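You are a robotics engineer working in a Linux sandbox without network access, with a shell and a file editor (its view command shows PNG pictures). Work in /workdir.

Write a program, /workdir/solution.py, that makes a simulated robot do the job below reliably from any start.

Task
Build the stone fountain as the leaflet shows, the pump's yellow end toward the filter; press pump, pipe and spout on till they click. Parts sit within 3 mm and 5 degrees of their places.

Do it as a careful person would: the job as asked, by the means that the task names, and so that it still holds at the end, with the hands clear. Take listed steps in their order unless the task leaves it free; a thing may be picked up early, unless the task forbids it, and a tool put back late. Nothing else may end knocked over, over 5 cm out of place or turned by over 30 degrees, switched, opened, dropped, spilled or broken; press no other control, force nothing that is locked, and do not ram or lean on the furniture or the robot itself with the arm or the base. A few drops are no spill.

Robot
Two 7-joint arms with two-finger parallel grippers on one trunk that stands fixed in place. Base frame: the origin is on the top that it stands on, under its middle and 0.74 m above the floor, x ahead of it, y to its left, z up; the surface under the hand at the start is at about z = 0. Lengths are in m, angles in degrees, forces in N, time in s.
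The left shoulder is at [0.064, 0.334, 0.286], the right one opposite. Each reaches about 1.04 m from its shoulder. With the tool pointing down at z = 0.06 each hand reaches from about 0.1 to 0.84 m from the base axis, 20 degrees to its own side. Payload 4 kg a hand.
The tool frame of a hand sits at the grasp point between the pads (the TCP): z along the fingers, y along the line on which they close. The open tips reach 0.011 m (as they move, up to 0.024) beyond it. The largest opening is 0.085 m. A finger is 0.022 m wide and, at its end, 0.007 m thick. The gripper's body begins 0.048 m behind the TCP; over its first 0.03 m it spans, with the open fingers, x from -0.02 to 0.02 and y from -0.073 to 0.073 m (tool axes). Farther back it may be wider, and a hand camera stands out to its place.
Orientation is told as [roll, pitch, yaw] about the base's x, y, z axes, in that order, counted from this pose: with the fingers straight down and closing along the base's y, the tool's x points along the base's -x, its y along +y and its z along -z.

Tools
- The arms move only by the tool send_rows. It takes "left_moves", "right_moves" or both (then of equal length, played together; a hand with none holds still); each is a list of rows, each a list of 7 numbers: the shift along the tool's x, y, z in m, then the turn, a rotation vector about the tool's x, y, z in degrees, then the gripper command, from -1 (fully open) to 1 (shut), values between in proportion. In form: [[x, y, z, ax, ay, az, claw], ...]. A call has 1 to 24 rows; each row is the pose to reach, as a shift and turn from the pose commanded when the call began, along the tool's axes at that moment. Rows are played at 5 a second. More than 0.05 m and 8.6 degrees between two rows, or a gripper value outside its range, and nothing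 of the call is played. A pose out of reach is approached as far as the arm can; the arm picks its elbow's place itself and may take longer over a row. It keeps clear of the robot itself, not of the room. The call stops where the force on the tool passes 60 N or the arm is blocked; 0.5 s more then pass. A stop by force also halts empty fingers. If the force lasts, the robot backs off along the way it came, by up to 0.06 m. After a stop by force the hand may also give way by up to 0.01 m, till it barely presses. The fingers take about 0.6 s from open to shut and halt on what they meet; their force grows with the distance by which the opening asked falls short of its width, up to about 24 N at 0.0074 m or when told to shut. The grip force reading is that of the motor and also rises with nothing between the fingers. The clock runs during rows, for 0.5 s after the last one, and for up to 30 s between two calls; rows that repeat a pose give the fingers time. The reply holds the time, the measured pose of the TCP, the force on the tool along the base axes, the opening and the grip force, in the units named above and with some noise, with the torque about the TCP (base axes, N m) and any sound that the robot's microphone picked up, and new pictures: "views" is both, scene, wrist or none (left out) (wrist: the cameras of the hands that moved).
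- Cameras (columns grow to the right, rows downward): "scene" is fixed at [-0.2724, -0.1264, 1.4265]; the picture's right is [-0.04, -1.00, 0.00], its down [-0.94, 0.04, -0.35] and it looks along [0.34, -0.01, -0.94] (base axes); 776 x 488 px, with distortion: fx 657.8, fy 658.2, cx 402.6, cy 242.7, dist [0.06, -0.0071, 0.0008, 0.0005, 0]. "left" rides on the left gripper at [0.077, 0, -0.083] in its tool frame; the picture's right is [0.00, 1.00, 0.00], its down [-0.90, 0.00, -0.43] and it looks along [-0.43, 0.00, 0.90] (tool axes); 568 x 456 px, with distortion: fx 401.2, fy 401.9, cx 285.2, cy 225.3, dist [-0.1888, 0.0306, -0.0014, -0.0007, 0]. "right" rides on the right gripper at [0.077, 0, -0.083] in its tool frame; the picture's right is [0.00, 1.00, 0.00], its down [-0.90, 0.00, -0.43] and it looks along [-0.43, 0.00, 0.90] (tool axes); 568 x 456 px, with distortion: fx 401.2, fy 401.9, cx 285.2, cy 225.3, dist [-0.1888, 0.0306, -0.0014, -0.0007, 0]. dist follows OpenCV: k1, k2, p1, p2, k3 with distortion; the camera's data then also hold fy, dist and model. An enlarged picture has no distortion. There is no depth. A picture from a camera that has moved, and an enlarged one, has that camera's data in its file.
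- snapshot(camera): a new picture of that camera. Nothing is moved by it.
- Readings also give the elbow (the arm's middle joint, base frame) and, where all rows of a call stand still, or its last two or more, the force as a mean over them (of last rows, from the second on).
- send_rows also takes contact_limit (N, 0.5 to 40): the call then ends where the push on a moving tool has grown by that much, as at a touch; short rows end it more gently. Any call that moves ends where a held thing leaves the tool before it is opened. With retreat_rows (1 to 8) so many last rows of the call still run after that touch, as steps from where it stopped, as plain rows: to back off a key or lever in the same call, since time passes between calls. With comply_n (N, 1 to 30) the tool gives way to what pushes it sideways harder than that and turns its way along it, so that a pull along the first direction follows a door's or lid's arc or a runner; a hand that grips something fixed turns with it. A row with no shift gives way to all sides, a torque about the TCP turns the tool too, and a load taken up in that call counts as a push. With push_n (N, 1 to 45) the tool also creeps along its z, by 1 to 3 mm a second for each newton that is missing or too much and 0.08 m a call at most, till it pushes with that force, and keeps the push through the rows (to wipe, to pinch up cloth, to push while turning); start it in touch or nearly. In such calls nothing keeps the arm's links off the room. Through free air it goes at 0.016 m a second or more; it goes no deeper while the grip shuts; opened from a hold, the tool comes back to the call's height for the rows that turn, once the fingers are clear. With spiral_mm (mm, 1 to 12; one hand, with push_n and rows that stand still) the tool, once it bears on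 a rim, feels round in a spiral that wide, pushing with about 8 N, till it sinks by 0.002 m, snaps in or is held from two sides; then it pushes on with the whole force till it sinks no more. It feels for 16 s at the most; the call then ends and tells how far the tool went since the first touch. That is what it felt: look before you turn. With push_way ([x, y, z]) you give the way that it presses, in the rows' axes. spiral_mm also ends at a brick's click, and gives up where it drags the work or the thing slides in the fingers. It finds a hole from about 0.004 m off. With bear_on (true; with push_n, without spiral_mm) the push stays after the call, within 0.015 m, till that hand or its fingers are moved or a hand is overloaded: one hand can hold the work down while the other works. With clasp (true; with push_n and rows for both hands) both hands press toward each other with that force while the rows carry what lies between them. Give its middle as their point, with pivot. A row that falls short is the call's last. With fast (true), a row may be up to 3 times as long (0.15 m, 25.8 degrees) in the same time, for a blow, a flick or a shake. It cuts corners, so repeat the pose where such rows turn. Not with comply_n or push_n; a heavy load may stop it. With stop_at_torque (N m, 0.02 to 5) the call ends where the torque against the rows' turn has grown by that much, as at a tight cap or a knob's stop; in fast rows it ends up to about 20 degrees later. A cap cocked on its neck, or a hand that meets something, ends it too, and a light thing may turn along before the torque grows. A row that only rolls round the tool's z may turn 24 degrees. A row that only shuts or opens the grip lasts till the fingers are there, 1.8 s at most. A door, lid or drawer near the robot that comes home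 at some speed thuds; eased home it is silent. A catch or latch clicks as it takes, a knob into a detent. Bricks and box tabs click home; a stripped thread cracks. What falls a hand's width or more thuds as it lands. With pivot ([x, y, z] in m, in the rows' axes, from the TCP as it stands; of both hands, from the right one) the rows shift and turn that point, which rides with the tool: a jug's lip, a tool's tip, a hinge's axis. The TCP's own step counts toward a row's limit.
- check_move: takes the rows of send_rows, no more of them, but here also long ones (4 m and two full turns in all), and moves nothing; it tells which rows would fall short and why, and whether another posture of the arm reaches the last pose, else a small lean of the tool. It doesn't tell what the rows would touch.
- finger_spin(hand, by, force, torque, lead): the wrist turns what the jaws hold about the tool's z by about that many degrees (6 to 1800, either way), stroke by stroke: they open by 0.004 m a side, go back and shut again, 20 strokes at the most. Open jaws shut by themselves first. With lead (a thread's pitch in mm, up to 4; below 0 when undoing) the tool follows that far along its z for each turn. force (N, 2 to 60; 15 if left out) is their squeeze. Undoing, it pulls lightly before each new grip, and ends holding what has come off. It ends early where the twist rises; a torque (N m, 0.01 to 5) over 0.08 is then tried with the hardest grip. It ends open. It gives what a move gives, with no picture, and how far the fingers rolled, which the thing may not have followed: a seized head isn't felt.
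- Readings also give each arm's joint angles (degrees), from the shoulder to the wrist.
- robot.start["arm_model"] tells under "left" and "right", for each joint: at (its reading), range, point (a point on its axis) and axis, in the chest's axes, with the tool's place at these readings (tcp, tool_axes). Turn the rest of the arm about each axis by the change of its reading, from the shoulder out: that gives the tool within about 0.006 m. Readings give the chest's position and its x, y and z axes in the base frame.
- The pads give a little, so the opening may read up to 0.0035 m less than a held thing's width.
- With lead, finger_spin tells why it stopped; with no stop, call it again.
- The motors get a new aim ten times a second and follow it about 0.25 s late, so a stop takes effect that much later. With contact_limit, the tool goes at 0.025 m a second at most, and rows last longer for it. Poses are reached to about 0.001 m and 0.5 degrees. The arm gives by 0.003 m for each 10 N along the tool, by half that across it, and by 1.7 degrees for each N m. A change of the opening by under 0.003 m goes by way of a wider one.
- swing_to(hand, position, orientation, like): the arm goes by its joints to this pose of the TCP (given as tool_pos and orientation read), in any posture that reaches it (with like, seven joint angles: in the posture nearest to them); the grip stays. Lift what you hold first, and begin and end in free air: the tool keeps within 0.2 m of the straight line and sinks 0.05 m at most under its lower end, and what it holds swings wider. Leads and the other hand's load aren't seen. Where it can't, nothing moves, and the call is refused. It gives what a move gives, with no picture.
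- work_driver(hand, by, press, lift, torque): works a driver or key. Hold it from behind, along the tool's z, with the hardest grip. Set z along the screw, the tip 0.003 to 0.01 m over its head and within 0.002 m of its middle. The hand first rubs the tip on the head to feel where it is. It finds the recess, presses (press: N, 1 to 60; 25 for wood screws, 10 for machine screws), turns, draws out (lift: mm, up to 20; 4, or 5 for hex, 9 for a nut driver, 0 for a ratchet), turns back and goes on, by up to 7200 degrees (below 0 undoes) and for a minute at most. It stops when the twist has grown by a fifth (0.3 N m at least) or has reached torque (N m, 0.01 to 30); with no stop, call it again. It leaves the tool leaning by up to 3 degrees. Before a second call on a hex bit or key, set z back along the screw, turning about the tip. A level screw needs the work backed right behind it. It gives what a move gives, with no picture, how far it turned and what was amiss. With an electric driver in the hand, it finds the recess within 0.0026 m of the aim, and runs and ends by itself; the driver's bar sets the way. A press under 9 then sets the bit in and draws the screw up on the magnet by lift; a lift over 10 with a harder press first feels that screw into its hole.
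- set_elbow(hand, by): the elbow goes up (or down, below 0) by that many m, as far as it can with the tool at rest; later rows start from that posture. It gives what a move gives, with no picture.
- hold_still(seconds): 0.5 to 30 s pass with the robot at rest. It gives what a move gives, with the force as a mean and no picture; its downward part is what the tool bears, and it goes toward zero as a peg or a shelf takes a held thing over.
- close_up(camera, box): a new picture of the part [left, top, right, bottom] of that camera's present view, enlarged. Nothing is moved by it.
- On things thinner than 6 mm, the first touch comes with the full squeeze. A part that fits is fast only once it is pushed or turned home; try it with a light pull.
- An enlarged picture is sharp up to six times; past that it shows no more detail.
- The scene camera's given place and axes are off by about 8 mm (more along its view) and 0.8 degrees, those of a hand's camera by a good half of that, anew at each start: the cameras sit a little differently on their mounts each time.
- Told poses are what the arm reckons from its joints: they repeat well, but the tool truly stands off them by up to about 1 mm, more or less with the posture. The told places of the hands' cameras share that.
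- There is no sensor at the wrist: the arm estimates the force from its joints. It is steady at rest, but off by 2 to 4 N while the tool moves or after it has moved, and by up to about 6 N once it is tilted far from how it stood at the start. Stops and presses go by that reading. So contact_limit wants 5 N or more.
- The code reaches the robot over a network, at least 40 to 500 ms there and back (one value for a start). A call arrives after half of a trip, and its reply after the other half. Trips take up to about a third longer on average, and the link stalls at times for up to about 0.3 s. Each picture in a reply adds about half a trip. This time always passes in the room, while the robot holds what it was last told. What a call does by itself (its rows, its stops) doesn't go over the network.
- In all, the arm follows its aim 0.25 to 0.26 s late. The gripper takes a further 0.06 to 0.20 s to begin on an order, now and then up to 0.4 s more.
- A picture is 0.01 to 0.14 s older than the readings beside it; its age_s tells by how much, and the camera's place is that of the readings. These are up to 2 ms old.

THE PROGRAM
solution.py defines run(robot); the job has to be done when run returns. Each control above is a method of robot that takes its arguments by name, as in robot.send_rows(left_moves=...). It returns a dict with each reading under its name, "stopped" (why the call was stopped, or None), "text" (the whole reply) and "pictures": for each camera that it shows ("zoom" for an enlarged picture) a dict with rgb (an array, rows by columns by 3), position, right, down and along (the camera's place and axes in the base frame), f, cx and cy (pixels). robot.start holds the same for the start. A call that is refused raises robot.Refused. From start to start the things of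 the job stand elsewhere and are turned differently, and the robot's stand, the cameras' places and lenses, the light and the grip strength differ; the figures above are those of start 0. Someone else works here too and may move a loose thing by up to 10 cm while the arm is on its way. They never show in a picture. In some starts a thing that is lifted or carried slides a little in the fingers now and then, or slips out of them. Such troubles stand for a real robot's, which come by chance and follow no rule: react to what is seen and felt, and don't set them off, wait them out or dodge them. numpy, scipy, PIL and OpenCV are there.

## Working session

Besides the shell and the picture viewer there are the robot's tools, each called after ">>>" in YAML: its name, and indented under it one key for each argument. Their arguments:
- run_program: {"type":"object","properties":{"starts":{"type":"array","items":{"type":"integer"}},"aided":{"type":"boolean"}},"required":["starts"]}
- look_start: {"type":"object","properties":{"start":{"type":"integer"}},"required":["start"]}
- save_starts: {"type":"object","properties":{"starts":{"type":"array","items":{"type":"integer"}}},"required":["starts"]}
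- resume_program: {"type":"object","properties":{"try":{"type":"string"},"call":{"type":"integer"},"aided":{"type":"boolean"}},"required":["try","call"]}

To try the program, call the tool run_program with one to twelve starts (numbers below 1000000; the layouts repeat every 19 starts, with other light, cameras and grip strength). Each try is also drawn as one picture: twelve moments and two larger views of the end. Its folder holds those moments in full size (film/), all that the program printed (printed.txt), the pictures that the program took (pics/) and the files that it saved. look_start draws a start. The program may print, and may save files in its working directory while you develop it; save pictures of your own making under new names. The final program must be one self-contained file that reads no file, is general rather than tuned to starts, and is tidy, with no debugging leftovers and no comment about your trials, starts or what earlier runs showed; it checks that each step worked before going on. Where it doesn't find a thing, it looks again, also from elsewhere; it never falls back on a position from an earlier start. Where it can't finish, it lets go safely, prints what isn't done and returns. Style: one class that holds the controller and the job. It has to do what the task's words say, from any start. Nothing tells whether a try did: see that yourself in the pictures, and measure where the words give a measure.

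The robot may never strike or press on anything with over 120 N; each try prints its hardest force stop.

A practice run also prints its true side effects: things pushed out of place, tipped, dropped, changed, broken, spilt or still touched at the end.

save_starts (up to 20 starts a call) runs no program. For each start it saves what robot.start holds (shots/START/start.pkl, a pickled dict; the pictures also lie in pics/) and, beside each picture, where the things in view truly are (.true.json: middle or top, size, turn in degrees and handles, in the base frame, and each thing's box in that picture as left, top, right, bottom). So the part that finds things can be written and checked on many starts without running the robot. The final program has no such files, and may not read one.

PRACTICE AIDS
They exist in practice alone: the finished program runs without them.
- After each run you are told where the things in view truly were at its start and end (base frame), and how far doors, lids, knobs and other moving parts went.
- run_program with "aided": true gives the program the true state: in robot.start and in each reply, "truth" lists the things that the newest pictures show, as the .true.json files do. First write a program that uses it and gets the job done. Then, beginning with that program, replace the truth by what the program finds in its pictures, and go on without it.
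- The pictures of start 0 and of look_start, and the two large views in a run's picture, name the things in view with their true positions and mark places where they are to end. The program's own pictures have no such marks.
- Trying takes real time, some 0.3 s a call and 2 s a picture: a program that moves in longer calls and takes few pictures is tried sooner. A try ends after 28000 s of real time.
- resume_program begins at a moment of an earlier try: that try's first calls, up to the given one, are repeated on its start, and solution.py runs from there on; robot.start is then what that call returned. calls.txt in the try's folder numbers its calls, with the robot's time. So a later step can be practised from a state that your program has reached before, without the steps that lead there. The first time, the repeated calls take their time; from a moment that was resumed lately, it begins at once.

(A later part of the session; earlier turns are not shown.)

View /workdir/pics/a.png

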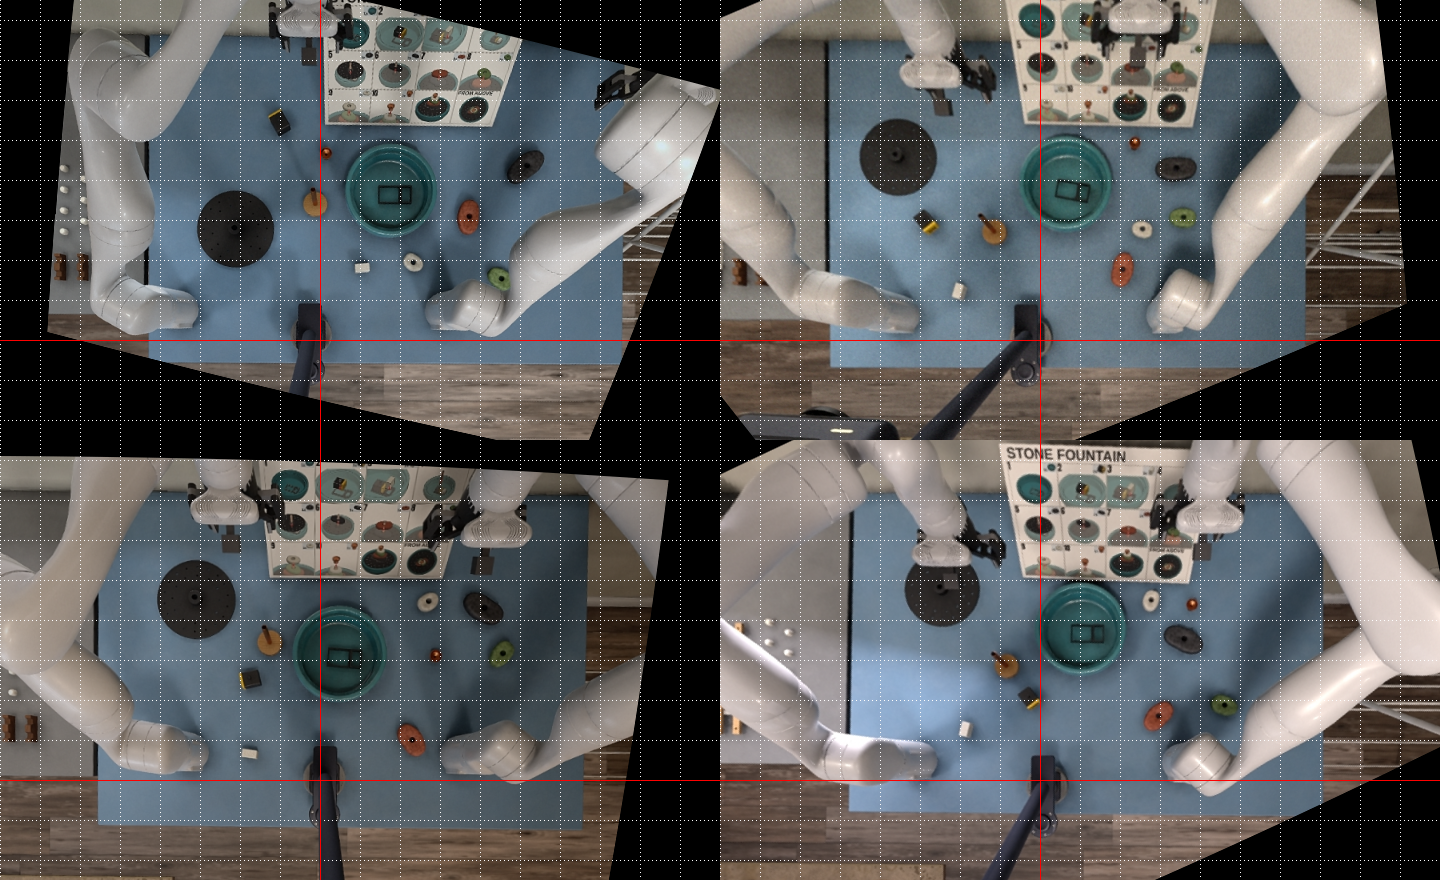

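```bash
cd /workdir; cat > dev/kin.py <<'E'
import numpy as np
from scipy.spatial.transform import Rotation
X, Y, Z = np.eye(3)
TOOL_DOWN = np.diag([-1.0, 1.0, -1.0])

def turn(axis, degrees):
    """Rotation matrices about one axis, for one angle or an array of angles."""
    k = np.cross(np.eye(3), axis)
    a = np.radians(np.asarray(degrees, float))[..., None, None]
    return np.eye(3) + np.sin(a) * k + (1 - np.cos(a)) * (k @ k)

def pose(place=(0, 0, 0), axes=None):
    """A rigid pose as a 4 x 4 matrix."""
    result = np.eye(4)
    result[:3, 3] = place
    if axes is not None:
        result[:3, :3] = axes
    return result

def apply(frame, points):
    return np.asarray(points, float) @ np.swapaxes(frame[..., :3, :3], -1, -2) + (frame[..., None, :3, 3] if frame.ndim > 2 else frame[:3, 3])

def unit(v):
    return v / np.maximum(np.linalg.norm(v, axis=-1, keepdims=True), 1e-12)

def link_frames(arm, joints):
    """How each of the seven links has moved from the upright posture: (n, 7, 4, 4)."""
    joints = np.atleast_2d(joints)
    frames, frame = [], np.eye(4)
    for k in range(7):
        step = np.tile(np.eye(4), (len(joints), 1, 1))
        step[:, :3, :3] = turn(arm.axes[k], joints[:, k])
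        step[:, :3, 3] = arm.points[k] - step[:, :3, :3] @ arm.points[k]
        frame = frame @ step
        frames.append(frame)
    return np.stack(frames, 1)

def upright_arm(model, chest):
    from types import SimpleNamespace
    arm = SimpleNamespace(axes=unit(np.array(model['axis'])), points=np.array(model['point']) + chest, limits=np.array(model['range']))
    frames = link_frames(arm, -np.array(model['at']))[0]
    arm.tool = frames[6] @ pose(np.array(model['tcp']) + chest, Rotation.from_matrix(np.array(model['tool_axes']).T).as_matrix())
    arm.axes = np.einsum('kij,kj->ki', frames[:, :3, :3], arm.axes)
    arm.points = np.array([apply(f, p) for f, p in zip(frames, arm.points)])
    return arm

def follow(arm, joints, targets, rounds=4):
    """Least joint motion onto the target poses; returns the joints and whether each got there."""
    joints = np.array(joints, float)
    for _ in range(rounds + 1):
        frames = link_frames(arm, joints)
        tool = frames[:, 6] @ arm.tool
        twist = Rotation.from_matrix(targets[..., :3, :3] @ np.swapaxes(tool[:, :3, :3], 1, 2)).as_rotvec()
        miss = np.hstack([targets[..., :3, 3] - tool[:, :3, 3], 0.3 * twist])
        axes = np.einsum('nkij,kj->nki', frames[..., :3, :3], arm.axes)
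        points = np.einsum('nkij,kj->nki', frames[..., :3, :3], arm.points) + frames[..., :3, 3]
        jac = np.concatenate([np.cross(axes, tool[:, None, :3, 3] - points), 0.3 * axes], 2)
        step = jac @ np.linalg.solve(np.swapaxes(jac, 1, 2) @ jac + 1e-4 * np.eye(6), miss[..., None])
        joints += np.clip(np.degrees(step[..., 0]), -12, 12)
    return joints, np.linalg.norm(miss, axis=1) < 0.001

def postures(arm, targets, swivels=(-50, -25, 0, 25, 50), margin=4):
    """Postures inside the joint ranges for many tool poses: (index of the pose, joints)."""
    index = np.repeat(np.arange(len(targets)), len(swivels))
    swivel = np.radians(np.tile(swivels, len(targets)))[:, None]
    upper, fore = arm.points[3, 2] - arm.points[1, 2], arm.points[5, 2] - arm.points[3, 2]
    shoulder = np.append(arm.points[0, :2], arm.points[1, 2])
    reach = apply(targets[index], [[0, 0, arm.points[5, 2] - arm.tool[2, 3]]])[:, 0] - shoulder
    far = np.linalg.norm(reach, axis=1, keepdims=True)
    along = (upper ** 2 - fore ** 2 + far ** 2) / (2 * far)
    side = unit(np.cross(Z, reach))
    elbow = unit(reach) * along + np.sqrt(np.maximum(upper ** 2 - along ** 2, 0)) * (
        np.cross(unit(reach), side) * np.cos(swivel) + side * np.sin(swivel))
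    keep = np.abs(along[:, 0]) < upper - 0.002
    index, reach, elbow = index[keep], reach[keep], elbow[keep]
    axes, angles = np.eye(3), []
    for direction in (elbow, reach - elbow, targets[index, :3, 2]):
        local = np.einsum('...ji,...j->...i', axes, unit(direction))
        angles += [np.degrees(np.arctan2(local[:, 1], local[:, 0])), np.degrees(np.arccos(np.clip(local[:, 2], -1, 1)))]
        axes = axes @ turn(Z, angles[-2]) @ turn(Y, angles[-1])
    rest = np.swapaxes(axes, 1, 2) @ targets[index, :3, :3] @ arm.tool[:3, :3].T
    joints = np.stack(angles + [np.degrees(np.arctan2(rest[:, 1, 0], rest[:, 0, 0]))], 1)
    joints = np.vstack([joints, joints * [1, 1, 1, 1, 1, -1, 1] + [0, 0, 0, 0, 180, 0, 180]])
    joints = np.vstack([joints, joints * [1, -1, 1, 1, 1, 1, 1] + [180, 0, 180, 0, 0, 0, 0]])
    joints, index = ((joints + 180) % 360 - 180) * np.sign(arm.axes.sum(1)), np.tile(index, 4)
    keep = joint_room(arm, joints) > margin - 3
    if not keep.any():
        return index[keep], joints[keep]
    joints, there = follow(arm, joints[keep], targets[index[keep]], 3)
    good = there & (joint_room(arm, joints) > margin)
    return index[keep][good], joints[good]

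def joint_room(arm, joints):
    return np.minimum(joints - arm.limits[:, 0], arm.limits[:, 1] - joints).min(-1)

def hand_axes(heading, lean=0.0):
    """Tool axes with the camera's side toward the heading and the fingers leaning that way."""
    return turn(Z, heading + 180) @ TOOL_DOWN @ turn(Y, lean)
E
python - <<'E'
import sys; sys.path.insert(0,'dev')
from kin import *
import pickle,re,time
from xlib import Rm
d=pickle.load(open('shots/1/start.pkl','rb'))
A={h:upright_arm(d['arm_model'][h],np.array(d['chest position'])) for h in('left','right')}
np.set_printoptions(precision=4,suppress=True,linewidth=150)
for h in A: print(A[h].axes.T,A[h].points.T,A[h].tool,sep='\n')
for l in list(open('runs/005_start1/printed.txt'))[:22:2]:
    v=[eval(x) for x in re.findall(r'\[[^\]]*,[^\]]*\]',l)]; h=l.split()[1]
    T=link_frames(A[h],v[3])[0,6]@A[h].tool; print(h,(T[:3,3]-v[0])*1000)
t=time.time();T=np.array([pose([0.35,-0.05,0.05],hand_axes(a,l)) for a in range(0,360,15) for l in (0,15,30,45)])
i,q=postures(A['left'],T); print(len(i),len(set(i)),time.time()-t); print(q[i==0].round())
E
```

```text
[[ 0.     -0.0001  0.     -0.0001  0.0002  0.      0.0002]
 [ 0.      1.      0.      1.     -0.      1.     -0.    ]
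 [-1.      0.      1.     -0.      1.      0.      1.    ]]
[[0.0599 0.0599 0.0599 0.0599 0.06   0.06   0.0601]
 [0.3301 0.3355 0.3419 0.3355 0.3291 0.3289 0.3288]
 [0.1574 0.2857 0.4961 0.7065 0.9149 1.0209 1.1883]]
[[-1.      0.      0.0002  0.0602]
 [-0.     -1.     -0.      0.3288]
 [ 0.0002 -0.      1.      1.3304]
 [ 0.      0.      0.      1.    ]]
[[ 0.     -0.     -0.0001 -0.      0.      0.0001  0.0001]
 [ 0.      1.      0.      1.     -0.      1.     -0.    ]
 [ 1.      0.     -1.     -0.     -1.     -0.     -1.    ]]
[[ 0.0599  0.0599  0.0599  0.0599  0.06    0.06    0.0601]
 [-0.3299 -0.3352 -0.3417 -0.3353 -0.3289 -0.3287 -0.3285]
 [ 0.1574  0.2857  0.4961  0.7065  0.915   1.021   1.1884]]
[[-1.     -0.0002 -0.0001  0.06  ]
 [ 0.0002 -1.     -0.     -0.3286]
 [-0.0001 -0.      1.      1.3305]
 [ 0.      0.      0.      1.    ]]
right [-0.1568  0.5991  0.3345]
left [ 0.2162  0.8258 -0.0282]
left [-0.8344 -0.0572  0.1543]
left [ 0.0184 -0.1301  0.0958]
left [-0.3608  0.3399  0.0427]
left [-0.3472 -0.0847 -0.1519]
left [-0.3376 -0.1636 -0.1622]
left [0.4883 0.1727 0.2337]
left [ 0.0991  0.4899 -0.2472]
left [-0.2941 -0.2181 -0.0423]
right [-0.4358 -0.3734  0.0349]
1470 96 0.03779864311218262
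[[  89.   57.   64.  101.  -58.   62.   -4.]
 [  75.   45.   36.  100.  -35.   46.  -22.]
 [  52.   41.   -0.   99.    0.   40.  -52.]
 [  31.   47.  -35.   98.   36.   46.  -83.]
 [  18.   60.  -62.   98.   60.   62. -101.]
 [  75.   45.   36.  100.  145.  -46.  158.]
 [  31.   47.  -35.   98. -144.  -46.   97.]
 [  18.   60.  -62.   98. -120.  -62.   79.]
 [ -94.  -58. -117.   98.  -58.   63.   -4.]
 [-108.  -46. -144.   98.  -35.   47.  -20.]
 [-152.  -46.  145.  100.   36.   45.  -81.]
 [-165.  -59.  118.  101.   60.   61. -100.]
 [-108.  -46. -144.   98.  145.  -47.  160.]
 [-152.  -46.  145.  100. -144.  -45.   99.]
 [-165.  -59.  118.  101. -120.  -61.   80.]]
```

```bash
cd /workdir; cat > dev/base.py <<'E'
import sys; sys.path.insert(0,'/workdir/dev')
from kin import *
import pickle
CAMERA=np.array([0.077,0,-0.083]); SIGHT=unit(np.array([-0.431,0,0.902]))
def tip_reach(w): return np.sqrt(0.0572**2-(w/2-0.0059)**2)-0.0329
def hand_balls(w):
    tip,half=tip_reach(w),w/2
    b=[(x,s*(half+y),tip-z,r) for s in(-1,1) for x,y,z,r in[(-.008,.0035,.003,.004),(.008,.0035,.003,.004),(-.005,.007,.015,.008),(.005,.007,.015,.008),(0,.010,.032,.014),(0,.015,.05,.018)]]
    b+=[(0,s*.055,-.075,.018) for s in(-1,1)]+[(0,y,-.069,.021) for y in(-.022,0,.022)]
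    b+=[(0,0,-.115,.04),(0,0,-.16,.043),(.082,0,-.095,.02),(.06,0,-.115,.012),(.055,-.028,-.155,.024),(.055,.028,-.155,.024)]
    return np.array(b)
LINKS=[(0,.03,.05),(0,.1,.05),(0,.18,.058),(1,.286,.08),(1,.40,.06),(1,.50,.052),(2,.60,.06),(3,.706,.08),(3,.82,.055),(4,.915,.045),(5,1.021,.068),(5,1.1,.048)]
def box_gap(p,lo,hi):
    d=np.maximum(lo-p,p-hi); return np.linalg.norm(np.maximum(d,0),axis=-1)+np.minimum(d.max(-1),0)
class B:
    def __init__(s,robot):
        s.r=robot; s.last=robot.start; st=pickle.load(open('/workdir/shots/1/start.pkl','rb'))
        s.arms={h:upright_arm(st['arm_model'][h],np.array(st['chest position'])) for h in('left','right')}
        s.w={h:(0.085 if s.last[h+'_finger_force']<3 else 0) for h in s.arms}; s.T={}; s.truth(robot.start); s.rng=np.random.default_rng(0)
    def truth(s,r):
        for t in r.get('truth') or []: s.T[t['name'].split()[-2 if 'stone' in t['name'] else -1]]=t
    def P(s,n): t=s.T[n]; return pose([*t['centre'][:2],t['foot_top_z'][0]],turn(Z,t['yaw']))
    def tool(s,h): return pose(s.last[h+'_tool_pos'],Rotation.from_euler('xyz',s.last[h+'_orientation'],degrees=True).as_matrix()@TOOL_DOWN)
    def q(s,h): return np.array(s.last[h+'_joint angles'])
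    def balls(s,h,q,w=0.085):
        a=s.arms[h]; F=link_frames(a,q); hb=hand_balls(w)
        c=np.concatenate([apply(F[:,k],[[*a.points[0,:2],z]]) for k,z,r in LINKS]+[apply(F[:,6]@a.tool,hb[:,:3])],1)
        return c,np.array([r for k,z,r in LINKS]+list(hb[:,3]))
    def gap(s,h,q,skip=(),w=0.085):
        c,r=s.balls(h,q,w); o='left' if h=='right' else 'right'; oc,orad=s.balls(o,s.q(o))
        g=[(np.linalg.norm(c[:,:,None]-oc,axis=-1)-orad).min(2)-0.02]
        for n,t in s.T.items():
            if n in skip: continue
            p=apply(np.linalg.inv(pose(t['centre'],turn(Z,t['yaw']))),c); z=np.array(t['size'])/2; d=box_gap(p,-z,z)
            if n=='leaflet': d=np.maximum(d,-0.82*p[...,1]+0.574*p[...,2]-0.005); g.append(0.11-p[...,1])
            g.append(d)
        g+=[box_gap(c,np.array([-.12,-.045,0]),np.array([.085,.045,.1])),box_gap(c,np.array([-.3,-.04,0]),np.array([.02,.04,.8])),box_gap(c,np.array([-.3,-.12,.65]),np.array([-.03,.12,.9]))]
        g=(np.min(g,0)-r)[:,3:].min(1)
        own=(np.linalg.norm(c[:,10:,None]-c[:,None,:5],axis=-1)-r[10:,None]-r[:5]).min((1,2))
        return np.minimum(g,own)
    def path_gap(s,h,a,b,skip=()):
        n=int(np.abs(a-b).max()/4)+2; q=np.linspace(a,b,n); p=(link_frames(s.arms[h],q)[:,6]@s.arms[h].tool)[:,:3,3]
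        if p[:,2].min()<min(p[0,2],p[-1,2])-0.03 or np.linalg.norm(p-np.linspace(p[0],p[-1],n),axis=1).max()>0.17: return -1
        return min(s.gap(h,q,skip).min(),p[:,2].min()-0.03)
    def show(s,h,tag,T=None):
        L=s.last; e=''
        if T is not None: e=f"err {np.round((s.tool(h)[:3,3]-T[:3,3])*1000,1)} {np.round(Rotation.from_matrix(s.tool(h)[:3,:3]@T[:3,:3].T).as_rotvec(degrees=True),1)}"
        ex={k:v for k,v in L.items() if not k.startswith(('left','right','chest')) and k not in('text','time','pictures','truth','stopped','arm_model')}
        print(tag,h,L['time'],L[h+'_tool_pos'],'F',L[h+'_contact_force'],'o',L[h+'_opening'],L[h+'_finger_force'],e,L['stopped'] or '',ex or '')
    def swing(s,h,q):
        T=link_frames(s.arms[h],q)[0,6]@s.arms[h].tool; t=s.last['time']; d=np.abs(q-s.q(h)).max()
        s.last=s.r.swing_to(hand=h,position=T[:3,3].tolist(),orientation=Rotation.from_matrix(T[:3,:3]@TOOL_DOWN).as_euler('xyz',degrees=True).tolist(),like=q.tolist())
        if s.last['stopped'] or s.verbose: s.show(h,f'swing {d:.0f}deg {s.last["time"]-t:.1f}s dq {np.abs(q-s.q(h)).max():.1f}',T)
    verbose=False
    def travel(s,h,Ts,skip=()):
        Ts=np.array(Ts); a=s.arms[h]; i,q=postures(a,Ts,margin=8); q0=s.q(h)
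        if not len(i): print('no posture'); return None
        g=s.gap(h,q,skip); cost=np.abs(q-q0).max(1)+0.5*np.abs(q[:,2])+0.5*np.abs(q[:,4])
        for k in np.argsort(cost):
            if g[k]<0.008 or abs(q[k,2])>130: continue
            for n in range(60):
                if n==0: way=[q0,q[k]]
                else:
                    up=s.rng.uniform(0.03,0.25,2); E=link_frames(a,[q0,q[k]])[:,6]@a.tool; E[:,2,3]+=up
                    v,_=follow(a,[q0,q[k]],E,6); v=np.clip(v,a.limits[:,0]+4,a.limits[:,1]-4); way=[q0,v[0],v[1],q[k]]
                    if n%2==0: way.insert(2,v.mean(0)+s.rng.normal(0,n/4,7))
                if all(s.path_gap(h,u,v,skip)>0.005 for u,v in zip(way,way[1:])):
                    try:
                        for v in way[1:]: s.swing(h,v)
                    except s.r.Refused as e: print('refused',e,q0,v); q0=s.q(h); break
                    return Ts[i[k]]
        print('no way'); return None
    def move(s,h,T,step=0.03,hold=0,tag='move',**kw):
        D=np.linalg.inv(s.tool(h))@T; rv=Rotation.from_matrix(D[:3,:3]).as_rotvec(degrees=True)
        n=int(min(24-hold,max(1,np.ceil(np.linalg.norm(D[:3,3])/step),np.ceil(np.linalg.norm(rv)/8))))
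        rows=[[*map(float,D[:3,3]*min(1,k/n)),*map(float,rv*min(1,k/n)),1-2*s.w[h]/0.085] for k in range(1,n+1+hold)]
        s.last=s.r.send_rows(**{h+'_moves':rows},**kw)
        if tag: s.show(h,tag,T)
    def rel(s,h,d,**kw): s.move(h,pose(d)@s.tool(h),**kw)
    def grip(s,h,w):
        s.w[h]=w; s.last=s.r.send_rows(**{h+'_moves':[[0,0,0,0,0,0,1-2*w/0.085]]*2}); s.show(h,'grip')
    def save(s,r,tag,h):
        s.truth(r); pickle.dump({'pic':list(r['pictures'].values())[0],'hand':h,'state':{k:v for k,v in s.last.items() if k!='pictures'},'truth':s.T},open(f'{tag}.pkl','wb'))
    def snap(s,c,tag): r=s.r.snapshot(camera=c); s.save(r,tag,c); return r
    def zoom(s,c,box,tag): r=s.r.close_up(camera=c,box=[int(b) for b in box]); s.save(r,tag,c); return r
    def park(s,h):
        sg=1 if h=='left' else -1
        s.travel(h,[pose([0.2,sg*0.6,0.38],hand_axes(sg*60+a)) for a in (0,)])
def view(P,d,R): return pose(np.array(P)-R@(CAMERA+SIGHT*d),R)
E
cat > solution.py <<'E'
import sys; sys.path.insert(0,'/workdir/dev')
from base import *
def run(robot):
    b=B(robot); b.verbose=True
    b.park('left'); b.park('right'); b.snap('scene','scene')
    for h,names in(('left',['pump','pipe','cover']),('right',['spout','black','red','green','white'])):
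        c=np.array(b.T['basin']['centre'])*[1,1,0]; L=np.array(b.T['leaflet']['centre'])
        k=0
        for hd,ln in[(0,60),(0,30),(-60,35),(60,35),(-100,15),(100,15),(180,0)]:
            if b.travel(h,[view(L+[-0.07,0,-0.095],0.32,hand_axes(hd,ln))]) is not None: b.snap(h,f'cal_{h}_{k}'); k+=1
        b.verbose=False
        if h=='right':
            for k,(dy,dz) in enumerate([(-0.15,-0.085),(-0.05,-0.085)]):
                b.travel(h,[view(L+[dz*0.7,dy,dz],0.22,hand_axes(0,70))]); b.zoom(h,[285-110,225-90,285+110,225+90],f'leaf{k}')
        for n in names+['basin']:
            t=b.T[n]; k=0; rad=np.linalg.norm(t['size'])/2*0.9+0.008; d=0.2 if n not in('basin','cover','pipe') else 0.3
            for hds,ln in[(range(-180,180,20),25.5),(range(-20,21,10),-15),(range(70,111,10),-15),(range(-110,-69,10),-15)]:
                if b.travel(h,[view(t['centre'],d,hand_axes(a,ln)) for a in hds]+([view(t['centre'],d,hand_axes(a+180,65)) for a in hds] if ln<0 else [])) is None: continue
                w=min(220,401*rad/d); b.zoom(h,[285-w*1.245,225-w,285+w*1.245,225+w],f'{n}_{h}_{k}'); k+=1
        b.park(h)
    b.travel('right',[pose([0.25,-0.45,0.5],hand_axes(-80,70))]); b.snap('right','side')
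E
```

```text
(no output)
```

>>> run_program:
  starts: [4]
  aided: true

```text
start 4: the program ran to its end; ended at 318 s after 128 calls; force stops 0; side effects: none; picture: runs/006_start4/film.png
truly, at the start (base frame, m): fountain basin middle [0.367, -0.086, 0.032], turned -101.0 degrees; filter block middle [0.115, 0.179, 0.016], turned -107.0 degrees; basin cover middle [0.453, 0.337, 0.01], turned 171.0 degrees; large black stone middle [0.422, -0.357, 0.012], turned 92.0 degrees; red stone middle [0.172, -0.224, 0.011], turned 167.0 degrees; green stone middle [0.302, -0.374, 0.01], turned 85.0 degrees; small white stone middle [0.273, -0.273, 0.009], turned 74.0 degrees; cordless pump middle [0.287, 0.261, 0.021], turned -141.0 degrees; copper pipe middle [0.265, 0.096, 0.071], turned 93.0 degrees; copper spout middle [0.483, -0.254, 0.012], turned -38.0 degrees; leaflet middle [0.63, -0.191, 0.133], turned -91.0 degrees; peg stand middle [0.265, 0.096, 0.015], turned 93.0 degrees
truly, at the end (base frame, m): fountain basin middle [0.367, -0.086, 0.032], turned -101.0 degrees; filter block middle [0.115, 0.179, 0.016], turned -107.0 degrees; basin cover middle [0.453, 0.337, 0.01], turned 171.0 degrees; large black stone middle [0.422, -0.357, 0.012], turned 92.0 degrees; red stone middle [0.172, -0.224, 0.011], turned 167.0 degrees; green stone middle [0.302, -0.374, 0.01], turned 85.0 degrees; small white stone middle [0.273, -0.273, 0.009], turned 74.0 degrees; cordless pump middle [0.287, 0.261, 0.021], turned -141.0 degrees; copper pipe middle [0.265, 0.096, 0.071], turned 93.0 degrees; copper spout middle [0.483, -0.254, 0.012], turned -38.0 degrees; mallet cradle middle [0.162, 0.665, 0.014], turned -90.0 degrees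; pin cap middle [0.277, 0.665, 0.008], turned 90.0 degrees; mallet cradle middle [0.162, 0.72, 0.014], turned -90.0 degrees; pin cap middle [0.251, 0.715, 0.008], turned 90.0 degrees; pin cap middle [0.329, 0.665, 0.008], turned 90.0 degrees; pin cap middle [0.303, 0.715, 0.008], turned 90.0 degrees
swing 134deg 7.6s dq 13.3 left 7.6 [0.2003, 0.6003, 0.3802] F [1.1, -1.7, -0.5] o 0.0853 0.1 err [0.3 0.3 0.2] [ 0.1 -0.1 -0.1]  
swing 137deg 7.7s dq 3.7 right 15.3 [0.2005, -0.5999, 0.38] F [-0.4, -1.3, 2.1] o 0.0853 0.0 err [0.5 0.1 0. ] [-0.   0.1 -0.1]  
no way
swing 7deg 1.5s dq 0.2 left 16.8 [0.2, 0.6002, 0.4196] F [-1.0, -1.9, -1.4] o 0.0853 0.0 err [-0.4  0.   0.5] [ 0.1 -0.   0.1]  
swing 54deg 3.3s dq 0.7 left 20.1 [0.5599, 0.4095, 0.3698] F [0.6, -1.1, -0.3] o 0.0853 0.0 err [-0.2 -0.5  0.2] [ 0.   0.3 -0.1]  
swing 55deg 3.3s dq 1.7 left 23.4 [0.5093, -0.1911, 0.28] F [2.9, -0.1, -0.3] o 0.0853 0.1 err [-0.6 -0.1 -0.3] [0.2 0.1 0.1]  
swing 5deg 1.0s dq 1.8 left 24.4 [0.5099, -0.1906, 0.2463] F [1.5, -0.3, 2.4] o 0.0853 0.1 err [-0.   0.4 -0.4] [0.2 0.1 0.1]  
swing 4deg 1.3s dq 0.3 left 25.7 [0.5098, -0.1901, 0.2771] F [0.2, -1.8, -2.9] o 0.0853 0.0 err [-0.2  0.3  0.3] [-0. -0.  0.]  
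swing 73deg 4.6s dq 2.0 left 30.3 [0.5258, -0.1316, 0.4601] F [1.4, -3.6, -2.5] o 0.0853 0.1 err [-0.2  0.5 -0. ] [-0.2 -0.   0. ]  
swing 36deg 2.6s dq 1.7 left 32.9 [0.5254, -0.1325, 0.2411] F [2.2, -3.6, 0.1] o 0.0853 0.1 err [-0.6 -0.4 -0.4] [-0.  -0.2  0. ]  
no posture
no posture
no posture
no posture
no posture
no posture
no posture
```

```bash
cd /workdir; d=$(ls -d runs/* | tail -1); ls $d | tr '\n' ' '; grep -v ^swing $d/printed.txt | head; grep ^swing $d/printed.txt | cut -c1-30 | tr '\n' ';'
```

```text
basin_left_0.pkl basin_left_1.pkl basin_left_2.pkl basin_left_3.pkl basin_right_0.pkl basin_right_1.pkl basin_right_2.pkl basin_right_3.pkl black_right_0.pkl black_right_1.pkl black_right_2.pkl black_right_3.pkl cal_left_0.pkl cal_left_1.pkl cal_right_0.pkl cal_right_1.pkl cal_right_2.pkl cal_right_3.pkl cal_right_4.pkl cal_right_5.pkl calls.txt cover_left_0.pkl cover_left_1.pkl cover_left_2.pkl cover_left_3.pkl film film.png green_right_0.pkl green_right_1.pkl green_right_2.pkl green_right_3.pkl leaf0.pkl leaf1.pkl pics pipe_left_0.pkl pipe_left_1.pkl pipe_left_2.pkl pipe_left_3.pkl printed.txt pump_left_0.pkl pump_left_1.pkl pump_left_2.pkl pump_left_3.pkl red_right_0.pkl red_right_1.pkl red_right_2.pkl red_right_3.pkl scene.pkl side.pkl solution.py spout_right_0.pkl spout_right_1.pkl spout_right_2.pkl spout_right_3.pkl white_right_0.pkl white_right_1.pkl white_right_2.pkl white_right_3.pkl no way
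no posture
no posture
no posture
no posture
no posture
no posture
no posture
swing 134deg 7.6s dq 13.3 left;swing 137deg 7.7s dq 3.7 right;swing 7deg 1.5s dq 0.2 left 16;swing 54deg 3.3s dq 0.7 left 2;swing 55deg 3.3s dq 1.7 left 2;swing 5deg 1.0s dq 1.8 left 24;swing 4deg 1.3s dq 0.3 left 25;swing 73deg 4.6s dq 2.0 left 3;swing 36deg 2.6s dq 1.7 left 3;
```

```bash
cd /workdir; cat > pm.py <<'E'
import sys,pickle
from PIL import Image, ImageDraw
out=sys.argv[1]; cols=int(sys.argv[2]); sc=float(sys.argv[3]); fs=sys.argv[4:]
ims=[Image.fromarray(pickle.load(open(f,'rb'))['pic']['rgb']) for f in fs]
w=int(max(i.width for i in ims)*sc);h=int(max(i.height for i in ims)*sc)
M=Image.new('RGB',(w*cols,h*((len(ims)+cols-1)//cols)))
for k,i in enumerate(ims):
    j=i.resize((int(i.width*sc),int(i.height*sc)),Image.LANCZOS)
    ImageDraw.Draw(j).text((2,2),fs[k].split('/')[-1],fill=(255,0,255))
    M.paste(j,(k%cols*w,k//cols*h))
M.save(out)
E
d=runs/006_start4; python pm.py pics/a.png 4 0.68 $d/{pump,spout,cover,black}*.pkl $d/basin_left*.pkl; python pm.py pics/b.png 3 0.9 $d/leaf[01].pkl $d/side.pkl $d/{red,green,white}_right_0.pkl
```

```text
(no output)
```

View /workdir/pics/a.png

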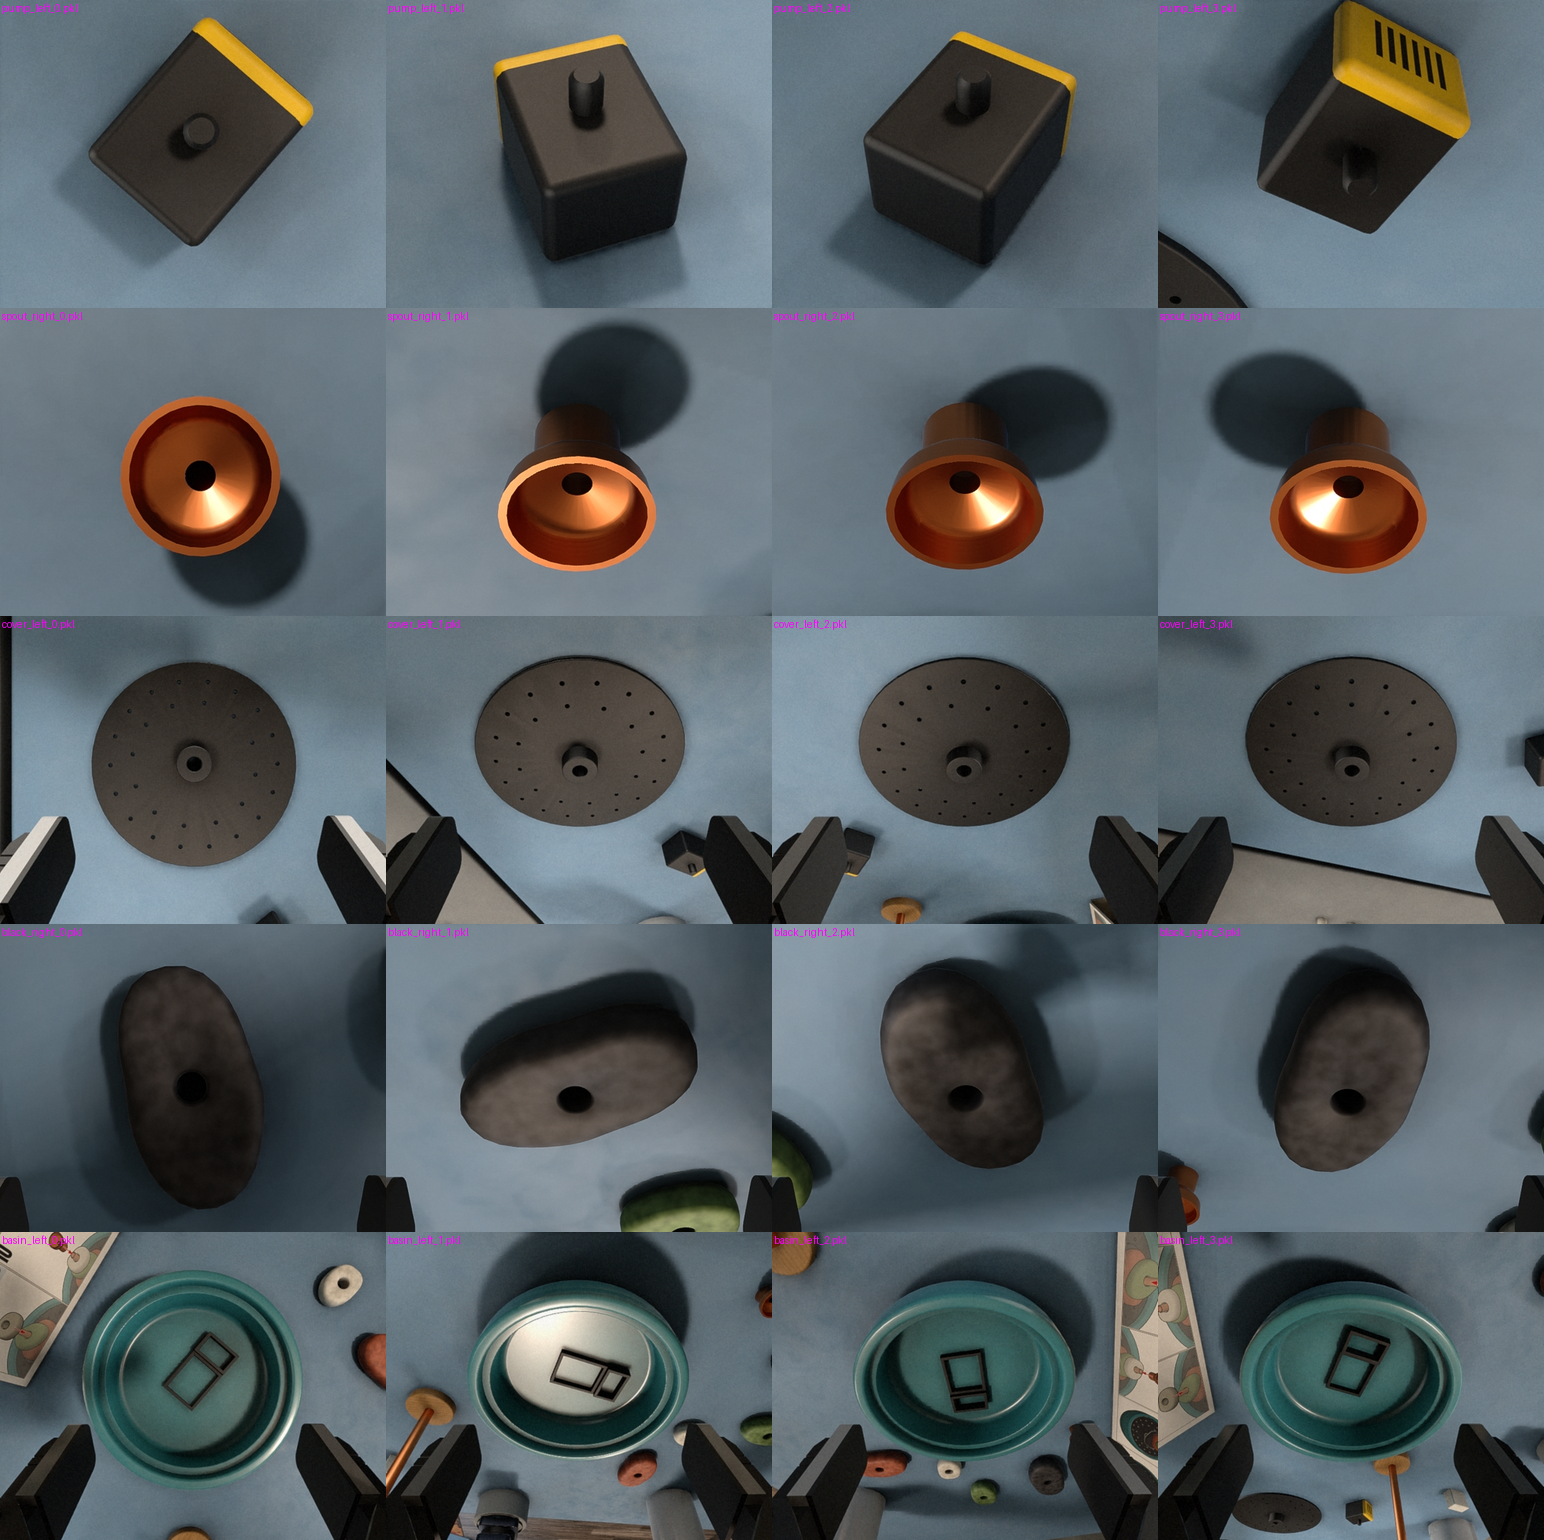

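View /workdir/pics/b.png

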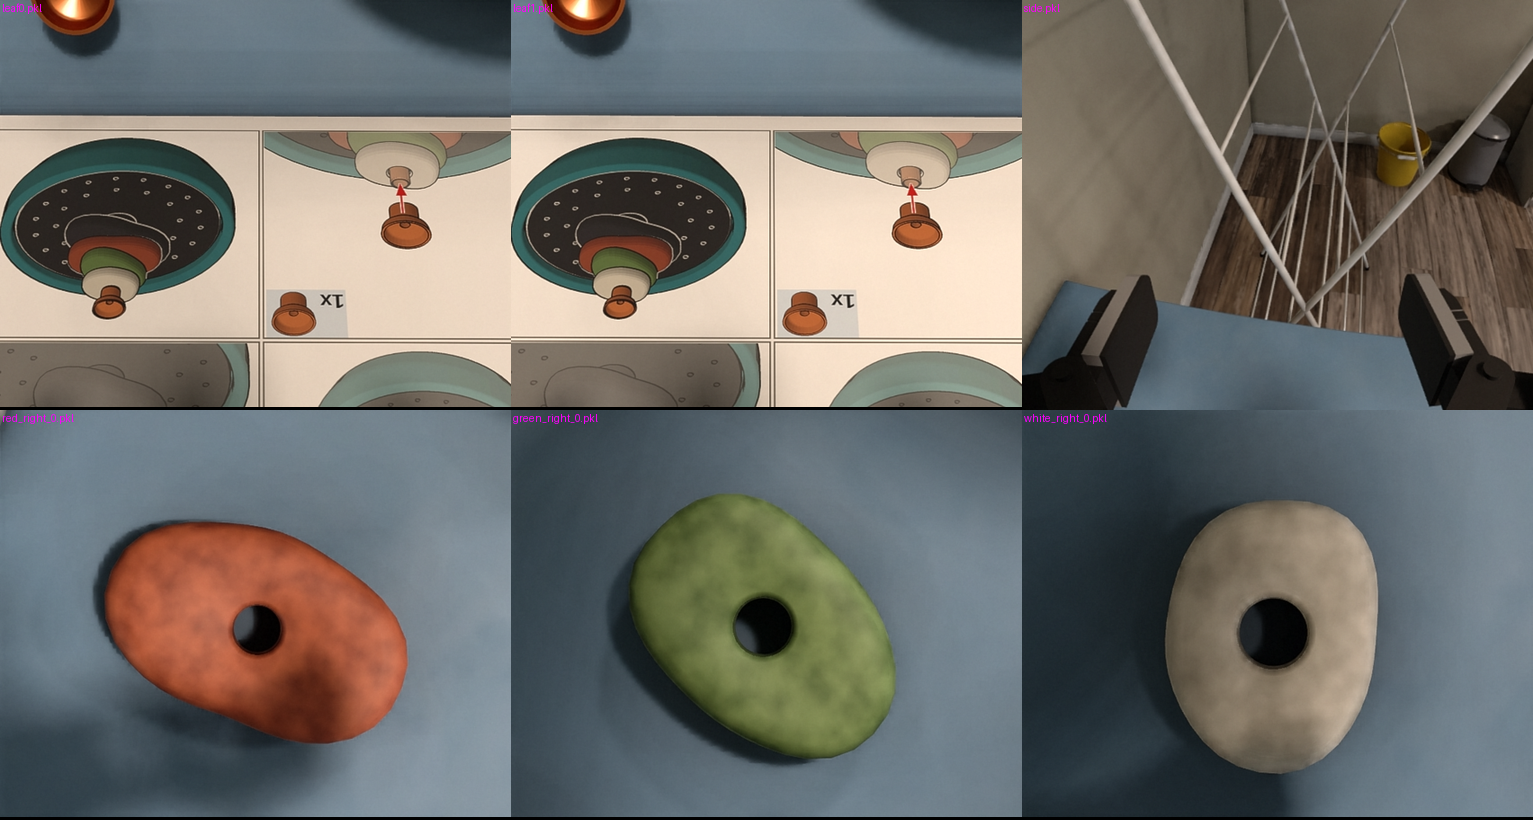

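```bash
cd /workdir; cat > dev/cal.py <<'E'
import sys,glob; sys.path.insert(0,'/workdir/dev')
from kin import *
import pickle,cv2,itertools
from scipy.optimize import least_squares
np.set_printoptions(precision=3,suppress=True,linewidth=160)
def camT(p): return pose(p['position'],Rotation.from_matrix(np.array([p['right'],p['down'],p['along']]).T).as_matrix())
def nudge(x): return pose(x[:3],Rotation.from_rotvec(x[3:]).as_matrix())
def siftcal(fs):
    V=[]
    for f in fs:
        p=pickle.load(open(f,'rb'))['pic']; k,d=cv2.SIFT_create(enable_precise_upscale=True).detectAndCompute(cv2.cvtColor(p['rgb'],cv2.COLOR_RGB2GRAY),None)
        K=np.array([[p['f'],0,p['cx']],[0,p['fy'],p['cy']],[0,0,1]])
        u=cv2.undistortPointsIter(np.array([x.pt for x in k])[:,None]+OFF,K,np.array(p['dist']),None,None,(3,30,1e-9))[:,0]
        V.append((camT(p),unit(np.c_[u,np.ones(len(u))]),d))
    M=[]
    for a,b in itertools.combinations(V,2):
        m=[x for x,y in cv2.BFMatcher().knnMatch(a[2],b[2],2) if x.distance<0.7*y.distance]
        if m: M.append((a[0],b[0],a[1][[x.queryIdx for x in m]],b[1][[x.trainIdx for x in m]]))
    def res(x):
        o=[]
        for A,B,u,v in M:
            A=A@nudge(x);B=B@nudge(x); n=unit(np.cross(u@A[:3,:3].T,v@B[:3,:3].T)); o.append(n@(A[:3,3]-B[:3,3])*1000)
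        return np.concatenate(o)
    x=np.zeros(6)
    for s in(5,1,0.3): x=least_squares(res,x,loss='cauchy',f_scale=s,x_scale=0.01).x
    r=res(x); print(len(r),np.median(np.abs(r)),x[:3]*1000,np.degrees(x[3:])); return x
OFF=0.5
if __name__=='__main__':
    x=siftcal(sorted(glob.glob('runs/006_start4/cal_right*')))
    # ortho views
    def ortho(f,name,z,half,res):
        d=pickle.load(open(f,'rb')); p=d['pic']; t=d['truth'][name]; T=camT(p)@nudge(x); P=pose([*t['centre'][:2],0],turn(Z,t['yaw']))
        g=np.arange(-half,half,res); G=np.stack(np.broadcast_arrays(g[None],-g[:,None],z),-1)
        l=apply(np.linalg.inv(T)@P,G); uv=(l[...,:2]/l[...,2:]*p['f']+[p['cx']-.5,p['cy']-.5]).astype('f4')
        im=cv2.remap(p['rgb'],uv[...,0],uv[...,1],cv2.INTER_CUBIC); im=(255*(im/255)**0.6).astype('u1'); n=int(round(0.01/res)); im[::n,::5]=255; im[::5,::n]=255; return im
    D='runs/006_start4/'
    ims=[ortho(D+f'basin_right_{k}.pkl','basin',0.016,0.06,0.00025) for k in range(3)]
    cv2.imwrite('pics/a.png',np.hstack(ims)[...,::-1])
E
python dev/cal.py
```

```text
1570 0.2922043518400883 [ -0.14    0.02  320.113] [ 11.704 -30.275 -53.047]
```

View /workdir/pics/a.png

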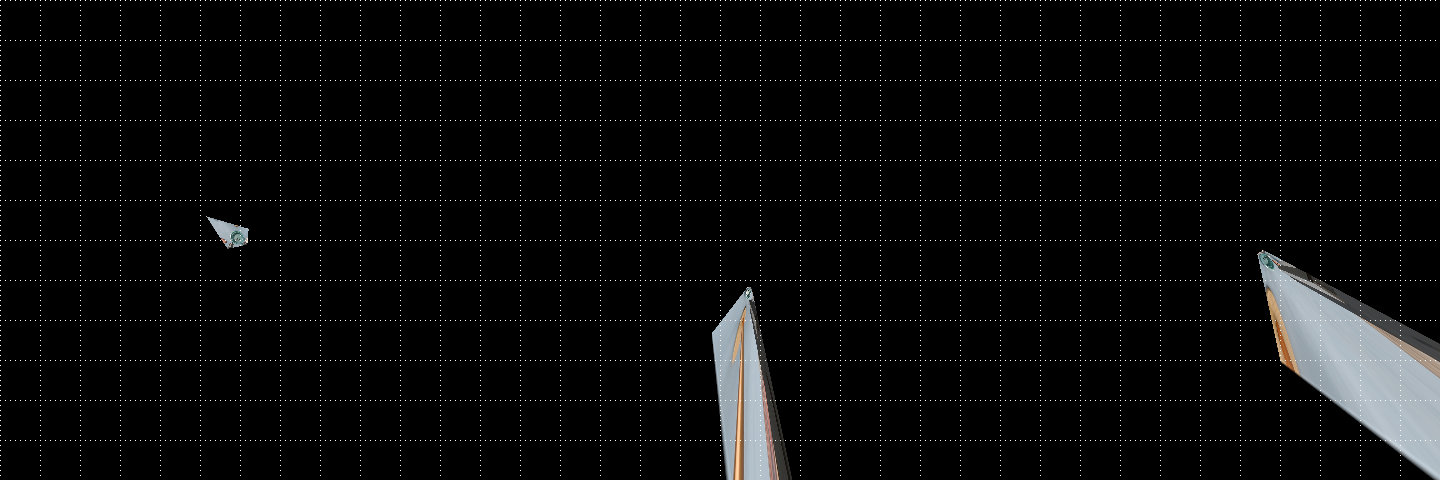

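```bash
cd /workdir; python - <<'E'
s=open('dev/cal.py').read()
s=s.replace("n=unit(np.cross(u@A[:3,:3].T,v@B[:3,:3].T)); o.append(n@(A[:3,3]-B[:3,3])*1000)\n        return np.concatenate(o)","n=unit(np.cross(u@A[:3,:3].T,A[:3,3]-B[:3,3])); o.append((n*(v@B[:3,:3].T)).sum(1)*400)\n        return np.concatenate(o+[x*200])")
open('dev/cal.py','w').write(s)
E
python dev/cal.py
```

```text
1576 0.4422804326296548 [ 0.667 -2.95  -0.116] [-0.087 -0.22   0.436]
```

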